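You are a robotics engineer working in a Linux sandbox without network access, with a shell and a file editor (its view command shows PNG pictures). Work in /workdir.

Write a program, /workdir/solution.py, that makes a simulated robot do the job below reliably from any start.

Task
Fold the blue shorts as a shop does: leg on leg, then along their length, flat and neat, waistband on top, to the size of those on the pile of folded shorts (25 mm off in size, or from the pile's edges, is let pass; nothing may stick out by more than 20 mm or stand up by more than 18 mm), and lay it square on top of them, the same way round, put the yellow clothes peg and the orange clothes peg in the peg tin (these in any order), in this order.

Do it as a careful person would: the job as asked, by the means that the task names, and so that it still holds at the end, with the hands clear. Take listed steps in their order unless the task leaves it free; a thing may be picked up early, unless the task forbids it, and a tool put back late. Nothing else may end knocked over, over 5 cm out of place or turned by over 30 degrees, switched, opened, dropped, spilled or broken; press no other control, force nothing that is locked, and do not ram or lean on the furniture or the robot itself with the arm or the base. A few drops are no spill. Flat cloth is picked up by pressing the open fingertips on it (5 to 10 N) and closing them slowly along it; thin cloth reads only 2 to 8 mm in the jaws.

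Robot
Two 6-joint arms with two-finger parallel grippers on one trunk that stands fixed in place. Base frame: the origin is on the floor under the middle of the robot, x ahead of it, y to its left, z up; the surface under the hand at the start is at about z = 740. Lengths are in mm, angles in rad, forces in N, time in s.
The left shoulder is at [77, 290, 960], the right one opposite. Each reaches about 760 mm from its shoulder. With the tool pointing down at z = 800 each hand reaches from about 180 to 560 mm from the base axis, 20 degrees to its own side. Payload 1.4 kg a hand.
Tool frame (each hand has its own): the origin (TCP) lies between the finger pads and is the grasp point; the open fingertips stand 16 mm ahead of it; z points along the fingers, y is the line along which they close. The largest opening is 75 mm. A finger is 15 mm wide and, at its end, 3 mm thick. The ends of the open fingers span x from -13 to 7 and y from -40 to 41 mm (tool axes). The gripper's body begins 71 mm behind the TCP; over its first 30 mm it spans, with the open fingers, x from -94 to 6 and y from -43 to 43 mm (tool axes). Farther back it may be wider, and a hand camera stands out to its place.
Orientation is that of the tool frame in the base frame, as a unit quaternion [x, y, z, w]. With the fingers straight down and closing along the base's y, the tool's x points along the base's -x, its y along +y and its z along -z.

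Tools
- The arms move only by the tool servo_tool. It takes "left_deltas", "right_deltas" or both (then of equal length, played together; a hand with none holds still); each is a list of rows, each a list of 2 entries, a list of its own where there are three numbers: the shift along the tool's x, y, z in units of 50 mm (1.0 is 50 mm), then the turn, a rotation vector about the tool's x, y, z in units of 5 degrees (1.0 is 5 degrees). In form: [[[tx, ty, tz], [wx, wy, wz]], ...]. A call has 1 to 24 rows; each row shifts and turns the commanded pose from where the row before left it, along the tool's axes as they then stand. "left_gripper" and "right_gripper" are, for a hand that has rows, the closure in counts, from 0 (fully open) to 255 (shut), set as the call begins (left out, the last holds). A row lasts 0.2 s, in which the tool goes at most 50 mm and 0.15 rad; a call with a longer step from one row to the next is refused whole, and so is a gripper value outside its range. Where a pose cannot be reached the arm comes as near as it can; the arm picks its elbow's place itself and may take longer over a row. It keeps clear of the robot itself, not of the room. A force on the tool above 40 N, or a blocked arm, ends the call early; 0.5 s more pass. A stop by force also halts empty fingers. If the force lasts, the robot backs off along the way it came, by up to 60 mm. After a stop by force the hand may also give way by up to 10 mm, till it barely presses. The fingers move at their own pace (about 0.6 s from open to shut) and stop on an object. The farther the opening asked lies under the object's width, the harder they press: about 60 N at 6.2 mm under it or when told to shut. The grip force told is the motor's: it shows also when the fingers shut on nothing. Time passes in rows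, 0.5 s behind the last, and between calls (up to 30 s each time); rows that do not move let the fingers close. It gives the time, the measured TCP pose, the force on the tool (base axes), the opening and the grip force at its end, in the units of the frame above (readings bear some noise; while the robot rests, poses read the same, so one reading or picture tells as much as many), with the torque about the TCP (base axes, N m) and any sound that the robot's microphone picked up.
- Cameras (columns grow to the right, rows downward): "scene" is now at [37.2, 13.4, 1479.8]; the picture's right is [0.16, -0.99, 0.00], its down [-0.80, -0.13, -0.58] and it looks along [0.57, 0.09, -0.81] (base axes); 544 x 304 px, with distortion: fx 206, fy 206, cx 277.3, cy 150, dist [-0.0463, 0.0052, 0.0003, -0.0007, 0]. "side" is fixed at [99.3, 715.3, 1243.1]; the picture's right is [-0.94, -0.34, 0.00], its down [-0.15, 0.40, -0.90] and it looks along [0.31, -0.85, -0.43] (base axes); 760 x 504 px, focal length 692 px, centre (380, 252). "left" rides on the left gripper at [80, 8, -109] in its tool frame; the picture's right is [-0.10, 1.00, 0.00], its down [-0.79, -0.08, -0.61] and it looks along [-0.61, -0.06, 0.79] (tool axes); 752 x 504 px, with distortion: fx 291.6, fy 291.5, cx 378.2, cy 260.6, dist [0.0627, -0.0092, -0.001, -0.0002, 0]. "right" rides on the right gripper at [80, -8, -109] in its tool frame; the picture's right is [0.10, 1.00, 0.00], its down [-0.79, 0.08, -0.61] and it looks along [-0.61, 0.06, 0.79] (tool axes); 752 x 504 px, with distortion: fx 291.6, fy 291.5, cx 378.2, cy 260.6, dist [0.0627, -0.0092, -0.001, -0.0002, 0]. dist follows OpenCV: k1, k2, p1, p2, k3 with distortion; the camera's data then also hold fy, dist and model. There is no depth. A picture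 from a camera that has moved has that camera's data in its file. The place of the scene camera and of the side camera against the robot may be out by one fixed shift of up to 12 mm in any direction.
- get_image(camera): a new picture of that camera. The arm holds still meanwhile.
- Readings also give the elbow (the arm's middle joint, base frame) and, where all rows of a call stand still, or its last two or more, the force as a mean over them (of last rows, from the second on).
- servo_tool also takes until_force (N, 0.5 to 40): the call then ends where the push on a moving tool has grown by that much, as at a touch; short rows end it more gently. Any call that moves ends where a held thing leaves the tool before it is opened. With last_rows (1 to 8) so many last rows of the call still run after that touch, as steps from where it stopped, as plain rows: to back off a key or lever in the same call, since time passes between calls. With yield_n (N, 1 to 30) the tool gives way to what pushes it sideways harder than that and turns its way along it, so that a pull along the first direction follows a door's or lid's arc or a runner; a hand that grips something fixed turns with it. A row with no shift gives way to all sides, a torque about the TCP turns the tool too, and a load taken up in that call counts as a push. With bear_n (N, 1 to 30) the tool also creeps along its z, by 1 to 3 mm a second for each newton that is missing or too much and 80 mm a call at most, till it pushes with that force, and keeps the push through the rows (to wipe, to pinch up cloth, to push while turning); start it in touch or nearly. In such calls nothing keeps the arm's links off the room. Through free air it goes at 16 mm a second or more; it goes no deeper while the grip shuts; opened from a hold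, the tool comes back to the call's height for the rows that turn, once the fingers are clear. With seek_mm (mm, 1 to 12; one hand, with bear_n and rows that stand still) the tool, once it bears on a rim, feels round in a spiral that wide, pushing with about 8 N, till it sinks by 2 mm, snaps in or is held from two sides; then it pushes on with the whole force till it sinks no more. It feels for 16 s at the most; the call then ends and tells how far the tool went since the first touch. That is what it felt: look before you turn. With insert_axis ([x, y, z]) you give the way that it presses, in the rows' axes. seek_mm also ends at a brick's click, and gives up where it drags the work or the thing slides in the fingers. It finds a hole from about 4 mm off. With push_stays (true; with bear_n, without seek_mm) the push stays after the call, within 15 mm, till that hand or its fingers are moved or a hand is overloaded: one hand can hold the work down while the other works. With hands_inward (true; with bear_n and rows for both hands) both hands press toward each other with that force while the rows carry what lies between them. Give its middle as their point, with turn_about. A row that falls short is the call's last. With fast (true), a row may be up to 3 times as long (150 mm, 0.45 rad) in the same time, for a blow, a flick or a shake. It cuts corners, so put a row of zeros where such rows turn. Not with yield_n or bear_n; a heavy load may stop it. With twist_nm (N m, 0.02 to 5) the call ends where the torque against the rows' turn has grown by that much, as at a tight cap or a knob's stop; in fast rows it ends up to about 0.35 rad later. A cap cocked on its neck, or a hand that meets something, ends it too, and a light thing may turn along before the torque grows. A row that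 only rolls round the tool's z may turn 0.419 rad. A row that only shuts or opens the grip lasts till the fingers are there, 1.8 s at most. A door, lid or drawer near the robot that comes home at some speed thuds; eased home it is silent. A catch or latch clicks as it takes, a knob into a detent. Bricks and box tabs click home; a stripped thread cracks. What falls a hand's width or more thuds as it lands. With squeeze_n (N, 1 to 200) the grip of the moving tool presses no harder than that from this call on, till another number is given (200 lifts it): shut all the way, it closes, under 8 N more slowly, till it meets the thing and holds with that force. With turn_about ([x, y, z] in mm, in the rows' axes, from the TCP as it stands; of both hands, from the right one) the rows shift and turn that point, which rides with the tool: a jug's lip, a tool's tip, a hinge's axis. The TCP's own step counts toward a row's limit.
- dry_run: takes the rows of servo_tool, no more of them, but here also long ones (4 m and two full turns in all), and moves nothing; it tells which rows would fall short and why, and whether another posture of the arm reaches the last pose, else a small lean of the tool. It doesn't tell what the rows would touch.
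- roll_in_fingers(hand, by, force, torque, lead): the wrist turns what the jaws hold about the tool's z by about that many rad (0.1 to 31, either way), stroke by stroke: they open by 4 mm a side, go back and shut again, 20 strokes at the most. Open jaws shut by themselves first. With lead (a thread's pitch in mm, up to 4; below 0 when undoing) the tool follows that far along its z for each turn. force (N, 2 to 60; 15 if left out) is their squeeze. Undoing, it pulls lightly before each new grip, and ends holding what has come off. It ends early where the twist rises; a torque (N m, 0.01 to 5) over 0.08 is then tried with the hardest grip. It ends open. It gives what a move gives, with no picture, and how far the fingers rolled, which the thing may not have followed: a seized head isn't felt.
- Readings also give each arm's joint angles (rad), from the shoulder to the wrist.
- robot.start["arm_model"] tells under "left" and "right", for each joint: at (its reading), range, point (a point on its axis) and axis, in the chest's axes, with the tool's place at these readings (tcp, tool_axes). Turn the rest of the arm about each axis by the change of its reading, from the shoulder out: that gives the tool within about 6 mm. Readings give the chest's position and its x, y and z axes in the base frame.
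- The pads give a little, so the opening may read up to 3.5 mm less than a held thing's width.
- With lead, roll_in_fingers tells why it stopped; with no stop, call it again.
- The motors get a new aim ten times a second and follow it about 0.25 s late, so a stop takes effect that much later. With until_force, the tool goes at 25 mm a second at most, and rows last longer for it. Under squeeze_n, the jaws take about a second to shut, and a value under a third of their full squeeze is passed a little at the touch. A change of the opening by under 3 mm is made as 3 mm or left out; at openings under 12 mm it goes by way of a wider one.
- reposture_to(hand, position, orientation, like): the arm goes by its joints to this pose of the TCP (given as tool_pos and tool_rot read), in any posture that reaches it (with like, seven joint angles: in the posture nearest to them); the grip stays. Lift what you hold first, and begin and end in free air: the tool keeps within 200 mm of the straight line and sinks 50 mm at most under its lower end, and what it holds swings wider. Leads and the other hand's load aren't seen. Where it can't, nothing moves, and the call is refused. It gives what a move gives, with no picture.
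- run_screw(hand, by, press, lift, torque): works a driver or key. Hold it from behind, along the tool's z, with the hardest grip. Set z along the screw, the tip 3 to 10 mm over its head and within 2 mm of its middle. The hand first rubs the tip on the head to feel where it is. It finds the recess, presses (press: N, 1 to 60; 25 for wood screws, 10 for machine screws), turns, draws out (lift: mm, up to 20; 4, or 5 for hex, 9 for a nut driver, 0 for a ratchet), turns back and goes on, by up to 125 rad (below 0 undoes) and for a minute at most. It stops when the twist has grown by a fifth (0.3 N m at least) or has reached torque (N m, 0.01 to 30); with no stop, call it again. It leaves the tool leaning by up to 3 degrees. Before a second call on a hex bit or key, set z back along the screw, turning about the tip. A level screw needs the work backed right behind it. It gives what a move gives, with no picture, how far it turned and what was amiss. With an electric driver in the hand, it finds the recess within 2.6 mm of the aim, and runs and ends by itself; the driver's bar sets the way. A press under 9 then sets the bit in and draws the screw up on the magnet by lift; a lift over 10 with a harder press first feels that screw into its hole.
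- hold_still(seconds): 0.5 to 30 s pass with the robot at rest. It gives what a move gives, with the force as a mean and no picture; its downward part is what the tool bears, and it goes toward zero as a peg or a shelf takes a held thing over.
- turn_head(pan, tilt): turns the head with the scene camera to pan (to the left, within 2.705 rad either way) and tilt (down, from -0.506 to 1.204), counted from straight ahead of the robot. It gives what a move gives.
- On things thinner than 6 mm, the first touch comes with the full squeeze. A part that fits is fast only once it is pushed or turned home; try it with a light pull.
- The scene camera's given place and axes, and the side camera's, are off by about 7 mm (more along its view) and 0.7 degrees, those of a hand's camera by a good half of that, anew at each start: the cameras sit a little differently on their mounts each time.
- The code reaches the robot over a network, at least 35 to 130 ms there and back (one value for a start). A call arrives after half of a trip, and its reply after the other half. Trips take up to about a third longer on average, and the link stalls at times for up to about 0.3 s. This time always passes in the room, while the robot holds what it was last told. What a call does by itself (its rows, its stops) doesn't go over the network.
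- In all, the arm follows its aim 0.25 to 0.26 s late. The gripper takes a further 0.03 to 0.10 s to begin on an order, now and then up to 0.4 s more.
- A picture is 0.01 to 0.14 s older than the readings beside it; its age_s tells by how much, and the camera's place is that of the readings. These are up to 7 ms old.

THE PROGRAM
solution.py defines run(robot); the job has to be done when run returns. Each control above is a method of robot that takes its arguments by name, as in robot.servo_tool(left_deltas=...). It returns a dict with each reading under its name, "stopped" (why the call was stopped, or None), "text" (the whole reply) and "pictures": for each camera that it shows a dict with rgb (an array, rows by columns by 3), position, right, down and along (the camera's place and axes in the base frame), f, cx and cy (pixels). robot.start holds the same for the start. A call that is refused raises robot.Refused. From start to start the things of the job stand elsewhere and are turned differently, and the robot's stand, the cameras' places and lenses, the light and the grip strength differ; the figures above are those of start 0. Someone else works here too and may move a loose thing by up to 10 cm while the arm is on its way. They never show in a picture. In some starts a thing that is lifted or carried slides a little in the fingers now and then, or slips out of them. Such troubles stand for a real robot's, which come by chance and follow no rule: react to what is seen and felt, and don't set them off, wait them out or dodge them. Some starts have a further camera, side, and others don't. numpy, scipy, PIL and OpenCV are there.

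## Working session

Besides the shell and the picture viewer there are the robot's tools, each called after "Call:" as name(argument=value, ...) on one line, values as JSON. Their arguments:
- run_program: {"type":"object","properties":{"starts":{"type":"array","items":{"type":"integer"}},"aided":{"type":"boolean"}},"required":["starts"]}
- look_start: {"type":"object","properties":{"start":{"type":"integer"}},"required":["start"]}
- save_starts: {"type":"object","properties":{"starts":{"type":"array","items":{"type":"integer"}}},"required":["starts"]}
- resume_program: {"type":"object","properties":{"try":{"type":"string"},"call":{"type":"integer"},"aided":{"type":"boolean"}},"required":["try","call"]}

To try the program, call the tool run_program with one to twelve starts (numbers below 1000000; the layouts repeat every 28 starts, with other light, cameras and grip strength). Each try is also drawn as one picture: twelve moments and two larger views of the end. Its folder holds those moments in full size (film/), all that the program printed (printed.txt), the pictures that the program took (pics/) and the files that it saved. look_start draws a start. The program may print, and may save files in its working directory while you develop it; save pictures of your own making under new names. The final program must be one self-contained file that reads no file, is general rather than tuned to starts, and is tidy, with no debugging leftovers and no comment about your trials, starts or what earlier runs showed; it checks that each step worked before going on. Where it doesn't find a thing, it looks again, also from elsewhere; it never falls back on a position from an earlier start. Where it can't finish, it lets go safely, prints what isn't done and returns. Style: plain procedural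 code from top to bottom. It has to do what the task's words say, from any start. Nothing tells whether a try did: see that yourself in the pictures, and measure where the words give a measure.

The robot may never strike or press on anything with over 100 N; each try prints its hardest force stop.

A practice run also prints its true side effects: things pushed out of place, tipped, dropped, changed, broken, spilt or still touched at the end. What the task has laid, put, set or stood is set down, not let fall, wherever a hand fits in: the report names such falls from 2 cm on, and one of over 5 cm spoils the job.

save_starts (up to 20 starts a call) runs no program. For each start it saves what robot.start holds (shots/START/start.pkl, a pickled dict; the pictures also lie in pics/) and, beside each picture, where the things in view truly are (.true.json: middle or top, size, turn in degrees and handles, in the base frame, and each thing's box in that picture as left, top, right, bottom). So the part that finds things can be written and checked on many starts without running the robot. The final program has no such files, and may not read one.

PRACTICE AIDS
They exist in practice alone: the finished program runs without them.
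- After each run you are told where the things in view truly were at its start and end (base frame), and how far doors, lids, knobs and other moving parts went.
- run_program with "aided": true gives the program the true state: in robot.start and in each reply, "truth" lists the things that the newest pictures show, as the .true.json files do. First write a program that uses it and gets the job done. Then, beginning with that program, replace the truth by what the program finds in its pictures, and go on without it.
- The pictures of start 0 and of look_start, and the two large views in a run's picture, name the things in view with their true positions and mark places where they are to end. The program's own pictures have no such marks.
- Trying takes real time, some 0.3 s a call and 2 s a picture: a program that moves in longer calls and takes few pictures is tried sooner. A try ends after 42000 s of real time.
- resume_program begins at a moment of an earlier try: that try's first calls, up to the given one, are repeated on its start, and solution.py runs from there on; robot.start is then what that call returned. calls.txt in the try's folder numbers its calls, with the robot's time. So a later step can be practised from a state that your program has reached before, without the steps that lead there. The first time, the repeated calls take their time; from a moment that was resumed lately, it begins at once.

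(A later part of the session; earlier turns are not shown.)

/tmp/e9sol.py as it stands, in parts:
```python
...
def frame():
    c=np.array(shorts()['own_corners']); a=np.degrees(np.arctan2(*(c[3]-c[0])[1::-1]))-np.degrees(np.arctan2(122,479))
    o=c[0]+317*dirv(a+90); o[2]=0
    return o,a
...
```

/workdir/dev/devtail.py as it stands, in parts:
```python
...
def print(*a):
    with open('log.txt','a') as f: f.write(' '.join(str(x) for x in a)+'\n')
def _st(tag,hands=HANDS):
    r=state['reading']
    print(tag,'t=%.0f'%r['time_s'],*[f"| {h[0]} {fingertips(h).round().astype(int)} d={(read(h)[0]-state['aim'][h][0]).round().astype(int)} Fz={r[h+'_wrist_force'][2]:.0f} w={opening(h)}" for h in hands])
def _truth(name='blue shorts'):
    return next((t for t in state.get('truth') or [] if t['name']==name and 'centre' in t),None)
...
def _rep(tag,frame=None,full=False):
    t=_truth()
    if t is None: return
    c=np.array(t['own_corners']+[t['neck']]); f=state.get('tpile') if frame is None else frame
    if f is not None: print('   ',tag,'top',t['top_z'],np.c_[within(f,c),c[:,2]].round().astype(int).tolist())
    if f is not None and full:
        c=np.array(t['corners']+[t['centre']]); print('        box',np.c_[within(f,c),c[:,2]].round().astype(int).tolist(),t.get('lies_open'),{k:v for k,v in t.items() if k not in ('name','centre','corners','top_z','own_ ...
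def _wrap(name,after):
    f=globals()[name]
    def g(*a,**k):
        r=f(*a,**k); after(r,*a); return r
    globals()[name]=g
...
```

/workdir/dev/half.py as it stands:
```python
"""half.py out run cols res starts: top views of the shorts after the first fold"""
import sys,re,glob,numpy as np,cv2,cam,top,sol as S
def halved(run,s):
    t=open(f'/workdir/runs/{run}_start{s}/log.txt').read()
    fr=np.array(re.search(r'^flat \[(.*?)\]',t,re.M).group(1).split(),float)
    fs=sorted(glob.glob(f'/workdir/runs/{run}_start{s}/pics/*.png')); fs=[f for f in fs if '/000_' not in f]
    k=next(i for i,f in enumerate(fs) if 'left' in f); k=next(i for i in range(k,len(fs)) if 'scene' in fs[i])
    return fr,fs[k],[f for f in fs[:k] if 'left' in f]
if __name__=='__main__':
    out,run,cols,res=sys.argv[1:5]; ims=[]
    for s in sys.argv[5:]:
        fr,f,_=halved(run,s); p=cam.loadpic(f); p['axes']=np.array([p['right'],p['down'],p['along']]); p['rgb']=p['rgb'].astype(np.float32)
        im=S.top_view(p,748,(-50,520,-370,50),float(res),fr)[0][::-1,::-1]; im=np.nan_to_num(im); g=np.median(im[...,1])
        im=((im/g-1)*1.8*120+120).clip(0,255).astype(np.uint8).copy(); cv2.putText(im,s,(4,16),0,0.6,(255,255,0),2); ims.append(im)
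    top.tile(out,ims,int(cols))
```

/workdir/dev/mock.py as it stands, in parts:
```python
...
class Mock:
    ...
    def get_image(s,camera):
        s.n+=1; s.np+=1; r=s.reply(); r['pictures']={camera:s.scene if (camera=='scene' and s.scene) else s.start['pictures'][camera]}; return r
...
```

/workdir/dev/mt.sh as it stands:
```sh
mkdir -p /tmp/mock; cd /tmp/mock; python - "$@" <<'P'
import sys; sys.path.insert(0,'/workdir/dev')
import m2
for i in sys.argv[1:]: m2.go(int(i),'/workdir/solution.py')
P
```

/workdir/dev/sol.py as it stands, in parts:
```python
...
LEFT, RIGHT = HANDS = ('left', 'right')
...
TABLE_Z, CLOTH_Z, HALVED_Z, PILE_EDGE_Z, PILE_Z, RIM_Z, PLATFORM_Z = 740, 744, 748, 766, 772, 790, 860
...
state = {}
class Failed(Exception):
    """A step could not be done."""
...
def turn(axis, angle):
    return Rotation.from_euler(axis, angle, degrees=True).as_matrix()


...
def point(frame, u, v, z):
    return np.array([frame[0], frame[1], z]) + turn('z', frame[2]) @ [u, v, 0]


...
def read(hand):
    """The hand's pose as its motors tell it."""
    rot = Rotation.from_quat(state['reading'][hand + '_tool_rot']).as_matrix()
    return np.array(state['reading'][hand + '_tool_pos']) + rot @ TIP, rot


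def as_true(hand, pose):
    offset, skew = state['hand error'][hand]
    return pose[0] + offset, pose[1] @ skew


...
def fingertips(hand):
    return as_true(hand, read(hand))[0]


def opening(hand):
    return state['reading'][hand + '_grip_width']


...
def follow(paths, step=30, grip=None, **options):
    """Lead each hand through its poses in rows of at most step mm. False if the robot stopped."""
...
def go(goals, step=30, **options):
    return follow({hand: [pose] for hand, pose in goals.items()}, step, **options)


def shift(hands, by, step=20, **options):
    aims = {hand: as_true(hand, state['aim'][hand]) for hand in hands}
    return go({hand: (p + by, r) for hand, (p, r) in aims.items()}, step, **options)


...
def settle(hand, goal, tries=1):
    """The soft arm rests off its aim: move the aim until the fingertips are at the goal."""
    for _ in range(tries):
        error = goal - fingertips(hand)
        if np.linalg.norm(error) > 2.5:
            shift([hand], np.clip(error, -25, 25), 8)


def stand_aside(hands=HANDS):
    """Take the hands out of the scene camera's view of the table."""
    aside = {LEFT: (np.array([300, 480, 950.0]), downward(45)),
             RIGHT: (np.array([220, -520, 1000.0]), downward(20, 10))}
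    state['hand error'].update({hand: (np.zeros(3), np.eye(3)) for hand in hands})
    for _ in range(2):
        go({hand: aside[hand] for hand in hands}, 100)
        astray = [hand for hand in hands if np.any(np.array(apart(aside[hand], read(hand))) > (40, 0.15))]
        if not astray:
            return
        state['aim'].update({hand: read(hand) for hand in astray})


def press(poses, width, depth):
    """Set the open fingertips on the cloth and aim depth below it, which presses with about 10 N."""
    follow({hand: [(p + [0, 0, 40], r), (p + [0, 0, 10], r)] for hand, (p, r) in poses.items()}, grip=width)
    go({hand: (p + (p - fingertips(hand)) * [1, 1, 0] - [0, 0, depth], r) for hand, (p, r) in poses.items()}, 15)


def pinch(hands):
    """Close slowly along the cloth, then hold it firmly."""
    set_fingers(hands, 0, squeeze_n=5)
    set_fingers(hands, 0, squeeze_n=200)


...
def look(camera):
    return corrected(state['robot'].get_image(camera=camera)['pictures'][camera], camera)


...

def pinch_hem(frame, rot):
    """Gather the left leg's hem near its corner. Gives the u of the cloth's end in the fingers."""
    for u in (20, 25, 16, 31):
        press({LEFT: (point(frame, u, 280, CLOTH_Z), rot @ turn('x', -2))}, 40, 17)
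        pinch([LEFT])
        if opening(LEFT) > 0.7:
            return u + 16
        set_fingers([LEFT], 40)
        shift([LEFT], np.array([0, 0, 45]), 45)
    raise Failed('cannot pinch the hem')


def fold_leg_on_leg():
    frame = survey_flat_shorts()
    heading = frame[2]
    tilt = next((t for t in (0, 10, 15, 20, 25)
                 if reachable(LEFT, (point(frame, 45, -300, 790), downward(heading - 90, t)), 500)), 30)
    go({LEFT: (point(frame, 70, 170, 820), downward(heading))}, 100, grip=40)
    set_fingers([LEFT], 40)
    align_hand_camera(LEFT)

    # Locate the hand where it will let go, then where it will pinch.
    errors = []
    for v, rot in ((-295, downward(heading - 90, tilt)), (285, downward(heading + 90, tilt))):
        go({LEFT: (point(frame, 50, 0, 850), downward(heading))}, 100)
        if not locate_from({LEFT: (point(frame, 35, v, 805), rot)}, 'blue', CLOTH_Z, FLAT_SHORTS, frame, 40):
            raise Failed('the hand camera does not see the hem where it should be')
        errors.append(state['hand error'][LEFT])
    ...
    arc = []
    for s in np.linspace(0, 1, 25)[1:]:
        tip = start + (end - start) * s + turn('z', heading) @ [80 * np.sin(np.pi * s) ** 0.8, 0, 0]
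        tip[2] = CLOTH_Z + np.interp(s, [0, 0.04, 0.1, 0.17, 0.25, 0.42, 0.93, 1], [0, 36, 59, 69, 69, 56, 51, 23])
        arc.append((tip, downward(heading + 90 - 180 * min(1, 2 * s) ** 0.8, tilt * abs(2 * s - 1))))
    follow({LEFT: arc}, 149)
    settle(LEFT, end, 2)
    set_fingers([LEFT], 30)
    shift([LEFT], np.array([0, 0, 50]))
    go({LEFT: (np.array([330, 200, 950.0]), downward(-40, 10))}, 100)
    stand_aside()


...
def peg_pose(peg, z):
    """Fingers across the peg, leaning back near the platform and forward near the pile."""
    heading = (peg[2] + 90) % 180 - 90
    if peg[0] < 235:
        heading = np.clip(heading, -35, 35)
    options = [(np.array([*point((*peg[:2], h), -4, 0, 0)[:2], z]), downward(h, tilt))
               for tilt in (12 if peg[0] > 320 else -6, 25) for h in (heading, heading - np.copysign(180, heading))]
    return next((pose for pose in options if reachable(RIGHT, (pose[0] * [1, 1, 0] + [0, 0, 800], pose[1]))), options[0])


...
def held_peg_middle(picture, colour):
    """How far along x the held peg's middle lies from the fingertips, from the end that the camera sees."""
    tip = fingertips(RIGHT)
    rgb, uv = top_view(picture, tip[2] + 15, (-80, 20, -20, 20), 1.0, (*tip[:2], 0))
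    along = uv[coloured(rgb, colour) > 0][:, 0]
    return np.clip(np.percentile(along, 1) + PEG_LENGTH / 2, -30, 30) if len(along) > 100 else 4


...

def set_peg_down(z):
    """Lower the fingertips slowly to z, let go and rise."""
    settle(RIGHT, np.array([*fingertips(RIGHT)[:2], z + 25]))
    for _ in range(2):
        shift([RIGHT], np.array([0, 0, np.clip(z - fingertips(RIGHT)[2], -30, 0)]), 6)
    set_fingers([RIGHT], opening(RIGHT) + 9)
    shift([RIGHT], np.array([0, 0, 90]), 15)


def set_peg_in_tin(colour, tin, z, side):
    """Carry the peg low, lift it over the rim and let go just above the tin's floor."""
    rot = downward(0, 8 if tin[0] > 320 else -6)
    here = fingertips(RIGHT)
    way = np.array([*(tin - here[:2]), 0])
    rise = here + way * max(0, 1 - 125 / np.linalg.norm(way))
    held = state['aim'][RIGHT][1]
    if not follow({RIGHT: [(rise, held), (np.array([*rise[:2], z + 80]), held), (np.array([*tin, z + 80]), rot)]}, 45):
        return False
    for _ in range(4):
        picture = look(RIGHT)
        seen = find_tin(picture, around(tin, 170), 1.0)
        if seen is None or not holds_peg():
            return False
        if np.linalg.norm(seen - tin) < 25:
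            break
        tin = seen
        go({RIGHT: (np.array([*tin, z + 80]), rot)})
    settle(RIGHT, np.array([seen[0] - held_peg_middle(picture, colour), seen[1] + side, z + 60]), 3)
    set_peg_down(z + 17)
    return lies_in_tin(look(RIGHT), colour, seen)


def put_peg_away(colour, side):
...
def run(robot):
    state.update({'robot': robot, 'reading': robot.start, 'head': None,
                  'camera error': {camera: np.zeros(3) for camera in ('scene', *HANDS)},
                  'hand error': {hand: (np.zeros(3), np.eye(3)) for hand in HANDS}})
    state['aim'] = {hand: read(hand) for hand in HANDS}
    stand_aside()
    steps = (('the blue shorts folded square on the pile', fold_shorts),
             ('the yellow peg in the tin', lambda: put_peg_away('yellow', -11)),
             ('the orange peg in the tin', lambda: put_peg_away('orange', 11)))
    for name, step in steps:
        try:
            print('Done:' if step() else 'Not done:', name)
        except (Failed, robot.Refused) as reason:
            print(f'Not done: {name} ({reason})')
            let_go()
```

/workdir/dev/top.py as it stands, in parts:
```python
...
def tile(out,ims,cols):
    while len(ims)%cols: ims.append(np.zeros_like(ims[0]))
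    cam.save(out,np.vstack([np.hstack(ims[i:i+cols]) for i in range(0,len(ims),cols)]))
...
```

```bash
cd /workdir/dev; for s in 366 367 369 375; do echo "== $s"; sed -n '/^Done: the blue/,$p' ../runs/019_start$s/log.txt | cut -c1-140 | sed 's/  */ /g' | head -12; done; python half.py h19 019 6 2.0 364 366 367 368 369 370 371 372 373 374 375 387
```

```text
== 366
Done: the blue shorts folded square on the pile
pick yellow [285.3 -29.6 -7.9] 744.6782065005352 t=54 | r [286 -43 760] d=[ -3 2 -10] Fz=-2 w=20.8
 held middle -4
 ?? [[1.35, 0.02], [56.07, 0.17]] []
 set False [ 352. -244.] [ 350. -270. 838.] [ 338. -252. 848.]
Not done: the yellow peg in the tin (cannot find the peg tin)
 !! [[0.0, 0.0], [0.0, 0.0]]
Not done: the orange peg in the tin (cannot find the peg tin)
 !! [[0.0, 0.0], [0.0, 0.0]]
end t=103
== 367
Done: the blue shorts folded square on the pile
pick yellow [ 245.4 -193.3 69.4] 741.1694843961059 t=68 | r [ 241 -185 769] d=[ 2 -1 -5] Fz=-3 w=19.4
 held middle -6
 ?? [[10.72, 0.02], [55.73, 0.14]] []
 set False [ 402. -334.] [ 426. -345. 813.] [ 402. -330. 834.]
Not done: the yellow peg in the tin (cannot find the yellow peg)
 !! [[0.0, 0.0], [0.0, 0.0]]
pick orange [ 384.5 -199.1 5.7] None t=109 | r [ 366 -195 834] d=[-15 5 14] Fz=-0 w=27.8
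pick orange [ 383.7 -198.6 6.3] None t=116 | r [ 369 -191 832] d=[-11 8 12] Fz=-0 w=27.8
pick orange [ 384.4 -198.6 6.7] None t=123 | r [ 365 -193 831] d=[-15 6 11] Fz=-1 w=27.8
pick orange [ 384.5 -199.2 6.2] None t=128 | r [ 366 -192 831] d=[-15 7 11] Fz=-2 w=27.8
pick orange [ 384.5 -199.4 6.3] None t=134 | r [ 368 -193 831] d=[-13 6 11] Fz=-1 w=27.8
== 369
Done: the blue shorts folded square on the pile
pick yellow [314.9 -82.5 12.1] 746.8409526323578 t=62 | r [323 -74 765] d=[ -6 0 -13] Fz=-3 w=20.5
 held middle -19
 set False [ 362. -266.] [ 387. -283. 817.] [ 364. -271. 849.]
Not done: the yellow peg in the tin (cannot find the yellow peg)
 !! [[0.0, 0.0], [0.0, 0.0]]
pick orange [ 295. -150.6 -0.8] None t=124 | r [ 279 -144 829] d=[-12 6 9] Fz=-0 w=29.0
pick orange [ 295.1 -149.9 2.2] None t=137 | r [ 279 -146 833] d=[-12 4 13] Fz=-1 w=29.0
pick orange [ 294.9 -149.6 1.9] None t=151 | r [ 278 -143 835] d=[-13 6 15] Fz=-2 w=29.0
pick orange [ 294. -149.7 1.9] None t=156 | r [ 277 -146 830] d=[-13 4 10] Fz=-0 w=29.0
pick orange [ 294.2 -149.8 2.2] None t=170 | r [ 275 -145 829] d=[-15 5 9] Fz=-0 w=29.0
Not done: the orange peg in the tin
== 375
Done: the blue shorts folded square on the pile
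pick yellow [ 380.9 -198.2 -15.1] 742.7411325167083 t=60 | r [ 386 -187 764] d=[ -5 -6 -11] Fz=-3 w=20.3
 held middle -16
 ?? [[6.83, 0.06], [64.09, 0.15]] []
Stopped: stopped in row 1 (right hand): the force on the tool passed its limit at 54 N (the readings are from after the stop); the commanded
 set True [ 404. -394.] [ 425. -404. 752.] [ 420. -400. 765.]
Done: the yellow peg in the tin
pick orange [ 401.6 -274.2 26.6] 742.2777811805987 t=86 | r [ 392 -269 761] d=[ -5 -3 -12] Fz=-3 w=19.2
 held middle -7
 set True [ 418. -406.] [ 428. -376. 753.] [ 434. -392. 765.]
Done: the orange peg in the tin
end t=101
```

View /workdir/view/h19.png

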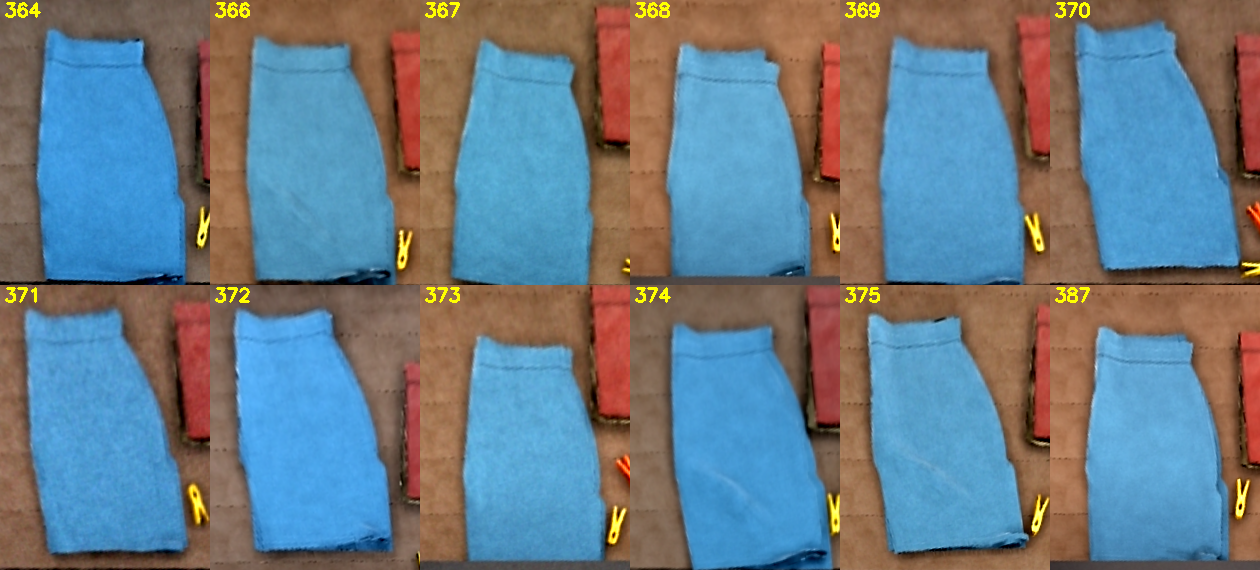

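```bash
cd /workdir/dev; python - <<'E'
import cv2,numpy as np,top,glob
ims=[]
for s in (366,367,369,375):
    fs=[f for f in sorted(glob.glob(f'/workdir/runs/019_start{s}/pics/*_right.png')) if '/000_' not in f]
    for g in fs[2:4]:
        im=cv2.imread(g)[:,:,::-1][60:480,110:650].copy(); cv2.putText(im,f'{s} {g[-13:-4]}',(4,16),0,0.6,(255,255,0),2); ims.append(cv2.resize(im,None,fx=0.65,fy=0.65))
top.tile('tin',ims,4)
E
diff <(sed -n '/^def holds_peg/,/^def put_peg_away/p' ../runs/017_start143/solution.py) <(sed -n '/^def holds_peg/,/^def put_peg_away/p' sol.py) | grep '^<' | cut -c1-150
```

```text
(no output)
```

View /workdir/view/tin.png

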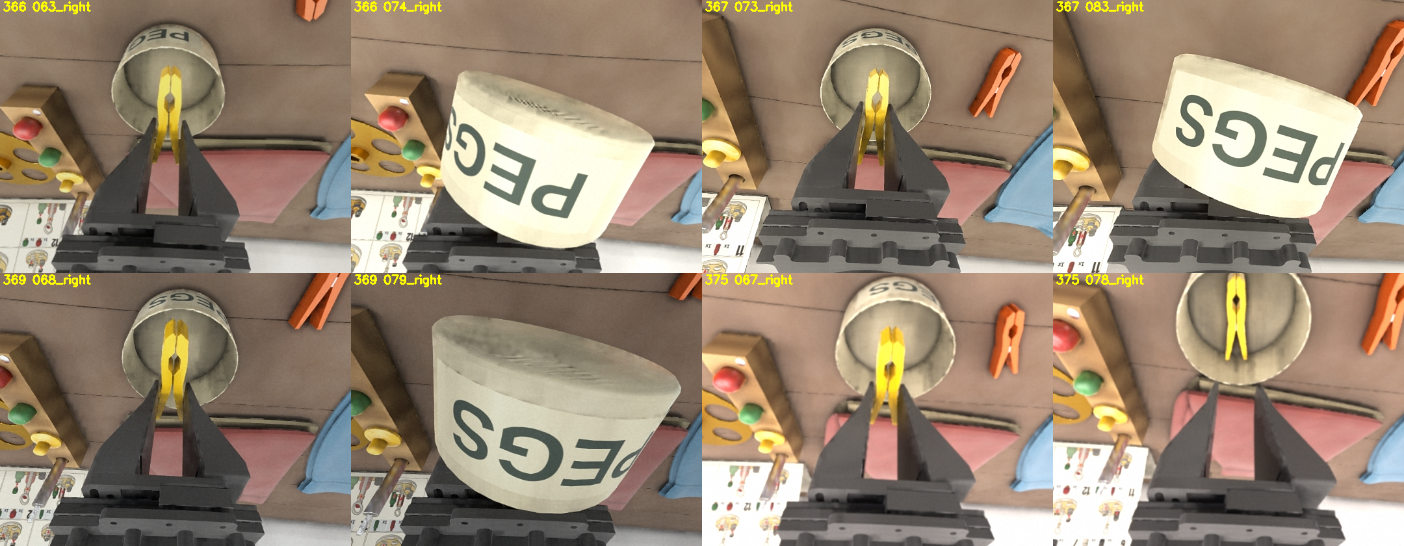

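```bash
cd /workdir/dev; cp sol.py sol_019.py; python - <<'E'
s=open('sol.py').read()
def rep(a,b):
    global s
    assert s.count(a)==1,a
    s=s.replace(a,b)
def between(a,b,new):
    global s
    i=s.index(a); j=s.index(b,i); s=s[:i]+new+s[j:]
between('def pinch_hem','def fold_leg_on_leg','''def pinch_hem(frame, rot):
    """Gather both plies of the left leg's hem near its corner. Gives the u at which to lay it down."""
    for u in (20, 25, 16, 31):
        press({LEFT: (point(frame, u, 280, CLOTH_Z), rot @ turn('x', -2))}, 40, 17)
        pinch([LEFT])
        for _ in range(2):
            if opening(LEFT) < 5:
                set_fingers([LEFT], 44)
                shift([LEFT], np.array([0, 0, -5]))
                pinch([LEFT])
        if opening(LEFT) > 0.7:
            return u + 20
        set_fingers([LEFT], 40)
        shift([LEFT], np.array([0, 0, 55]), 45)
    raise Failed('cannot pinch the hem')


def smooth_hem(frame, rot):
    """The pinched corner stays standing. Spread the fingers behind it: one holds, the other strokes it flat."""
    for u, widths in ((88, (25, 50, 75)), (52, (25, 50))):
        press({LEFT: (point(frame, u, -294, HALVED_Z), rot @ turn('x', 2))}, 0, 12)
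        for width in widths:
            shift([LEFT], turn('z', frame[2]) @ [-15, 0, 0], grip=width)
        shift([LEFT], np.array([10, 0, 55]))


''')
rep('''    shift([LEFT], np.array([0, 0, 50]))
    go({LEFT: (np.array([330''','''    shift([LEFT], np.array([0, 0, 50]))
    smooth_hem(frame, arc[-1][1])
    go({LEFT: (np.array([330''')
rep("point((*peg[:2], h), -4, 0, 0)","point((*peg[:2], h), -15, 0, 0)")
between('def set_peg_down','def set_peg_in_tin','''def set_peg_down(z):
    """Lower the fingertips slowly to z and let go. They shut again on the way up, to catch on nothing."""
    shift([RIGHT], np.array([0, 0, z - fingertips(RIGHT)[2]]), 6)
    set_fingers([RIGHT], opening(RIGHT) + 7)
    shift([RIGHT], np.array([0, 0, 35]), 8)
    shift([RIGHT], np.array([0, 0, 55]), 15, grip=12)


''')
rep('''    settle(RIGHT, np.array([seen[0] - held_peg_middle(picture, colour), seen[1] + side, z + 60]), 3)
    set_peg_down(z + 17)
''','''    come_down_to(RIGHT, np.array([seen[0] - held_peg_middle(picture, colour) - 8, seen[1] + side, z + 66]))
    set_peg_down(z + 21)
''')
rep('''def stand_aside(''','''def come_down_to(hand, goal):
    """Reach the goal from above, so that the joints' friction does not bend the further way down."""
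    for attempt in range(4):
        error = goal - fingertips(hand)
        if attempt and np.linalg.norm(error[:2]) < 3:
            return
        tip, rot = as_true(hand, state['aim'][hand])
        follow({hand: [(tip + error + [0, 0, 35], rot), (tip + error, rot)]}, 12)


def stand_aside(''')
rep("put_peg_away('yellow', -11)","put_peg_away('yellow', -7)"); rep("put_peg_away('orange', 11)","put_peg_away('orange', 7)")
open('sol.py','w').write(s)
E
cat > e15.py <<'E'


# ---- experiment
PEGX=[325,370,286,245,272,318,296,345,211,256,377,382,371,308,344,283,346,293,399,347,321,351,304,313,353,426,354,326]
def layout():
    t=next((t for t in state['robot'].start.get('truth') or [] if t['name']=='yellow clothes peg' and 'centre' in t),None)
    return 0 if t is None else int(np.argmin(abs(np.array(PEGX)-t['centre'][0])))
def snap(tag,frame,cams=('scene',)):
    for c in cams:
        r=state['robot'].get_image(camera=c); state['truth']=r.get('truth')
    _rep(tag,frame)
def _F(r,*a):
    t=_truth(); state['F']=np.array([*np.array(t['own_corners'])[:2,:2].mean(0),0])
_wrap('survey_flat_shorts',_F)
def smooth_hem(frame, rot):
    roll=(1,4)[layout()%2]; print('EAR roll',roll)
    snap('ear',state['F'],['left'])
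    for u, widths in ((88, (25, 50, 75)), (52, (25, 50))):
        press({LEFT: (point(frame, u, -294, HALVED_Z), rot @ turn('x', roll))}, 0, 12)
        for width in widths:
            shift([LEFT], turn('z', frame[2]) @ [-15, 0, 0], grip=width)
        _st('spread',[LEFT])
        shift([LEFT], np.array([10, 0, 55]))
        snap('flat',state['F'],['left'])
def fold_onto_pile(): look('scene'); return True
def pegtruth(tag):
    r=state['robot'].get_image(camera=RIGHT); T={t['name']:np.array(t['centre']) for t in r.get('truth') or [] if 'centre' in t}
    c=state.get('colour','')+' clothes peg'
    if c in T and 'peg tin' in T: print('  ',tag,'peg-tin',(T[c]-T['peg tin'])[:2].round(),'z',T[c][2],'tip-tin',(fingertips(RIGHT)[:2]-T['peg tin'][:2]).round(),'tipz %.0f'%fingertips(RIGHT)[2],'tin',T['peg tin'][:2])
_wrap('pick_up_peg',lambda r,c,p:state.update(colour=c))
_wrap('come_down_to',lambda r,h,g:(print('   miss',(fingertips(h)-g).round()),pegtruth('hover')))
_sf=set_fingers
def set_fingers(hands,width,**k):
    if list(hands)==[RIGHT] and 22<width<34: pegtruth('down')
    _sf(hands,width,**k)
E
cat sol.py devtail.py e15.py > ../solution.py; bash mt.sh 9 2 10 | cut -c1-200
```

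```text
9 t 98 calls 100 pics 29 {'post': (123, 60, 'b'), 'stand': (83, 60, 'b')} []
2 t 98 calls 100 pics 29 {'post': (166, 60, 'b'), 'stand': (98, 57, 'b')} []
10 t 96 calls 101 pics 29 {'post': (220, 61, 'b'), 'stand': (194, 58, 'b')} []
```

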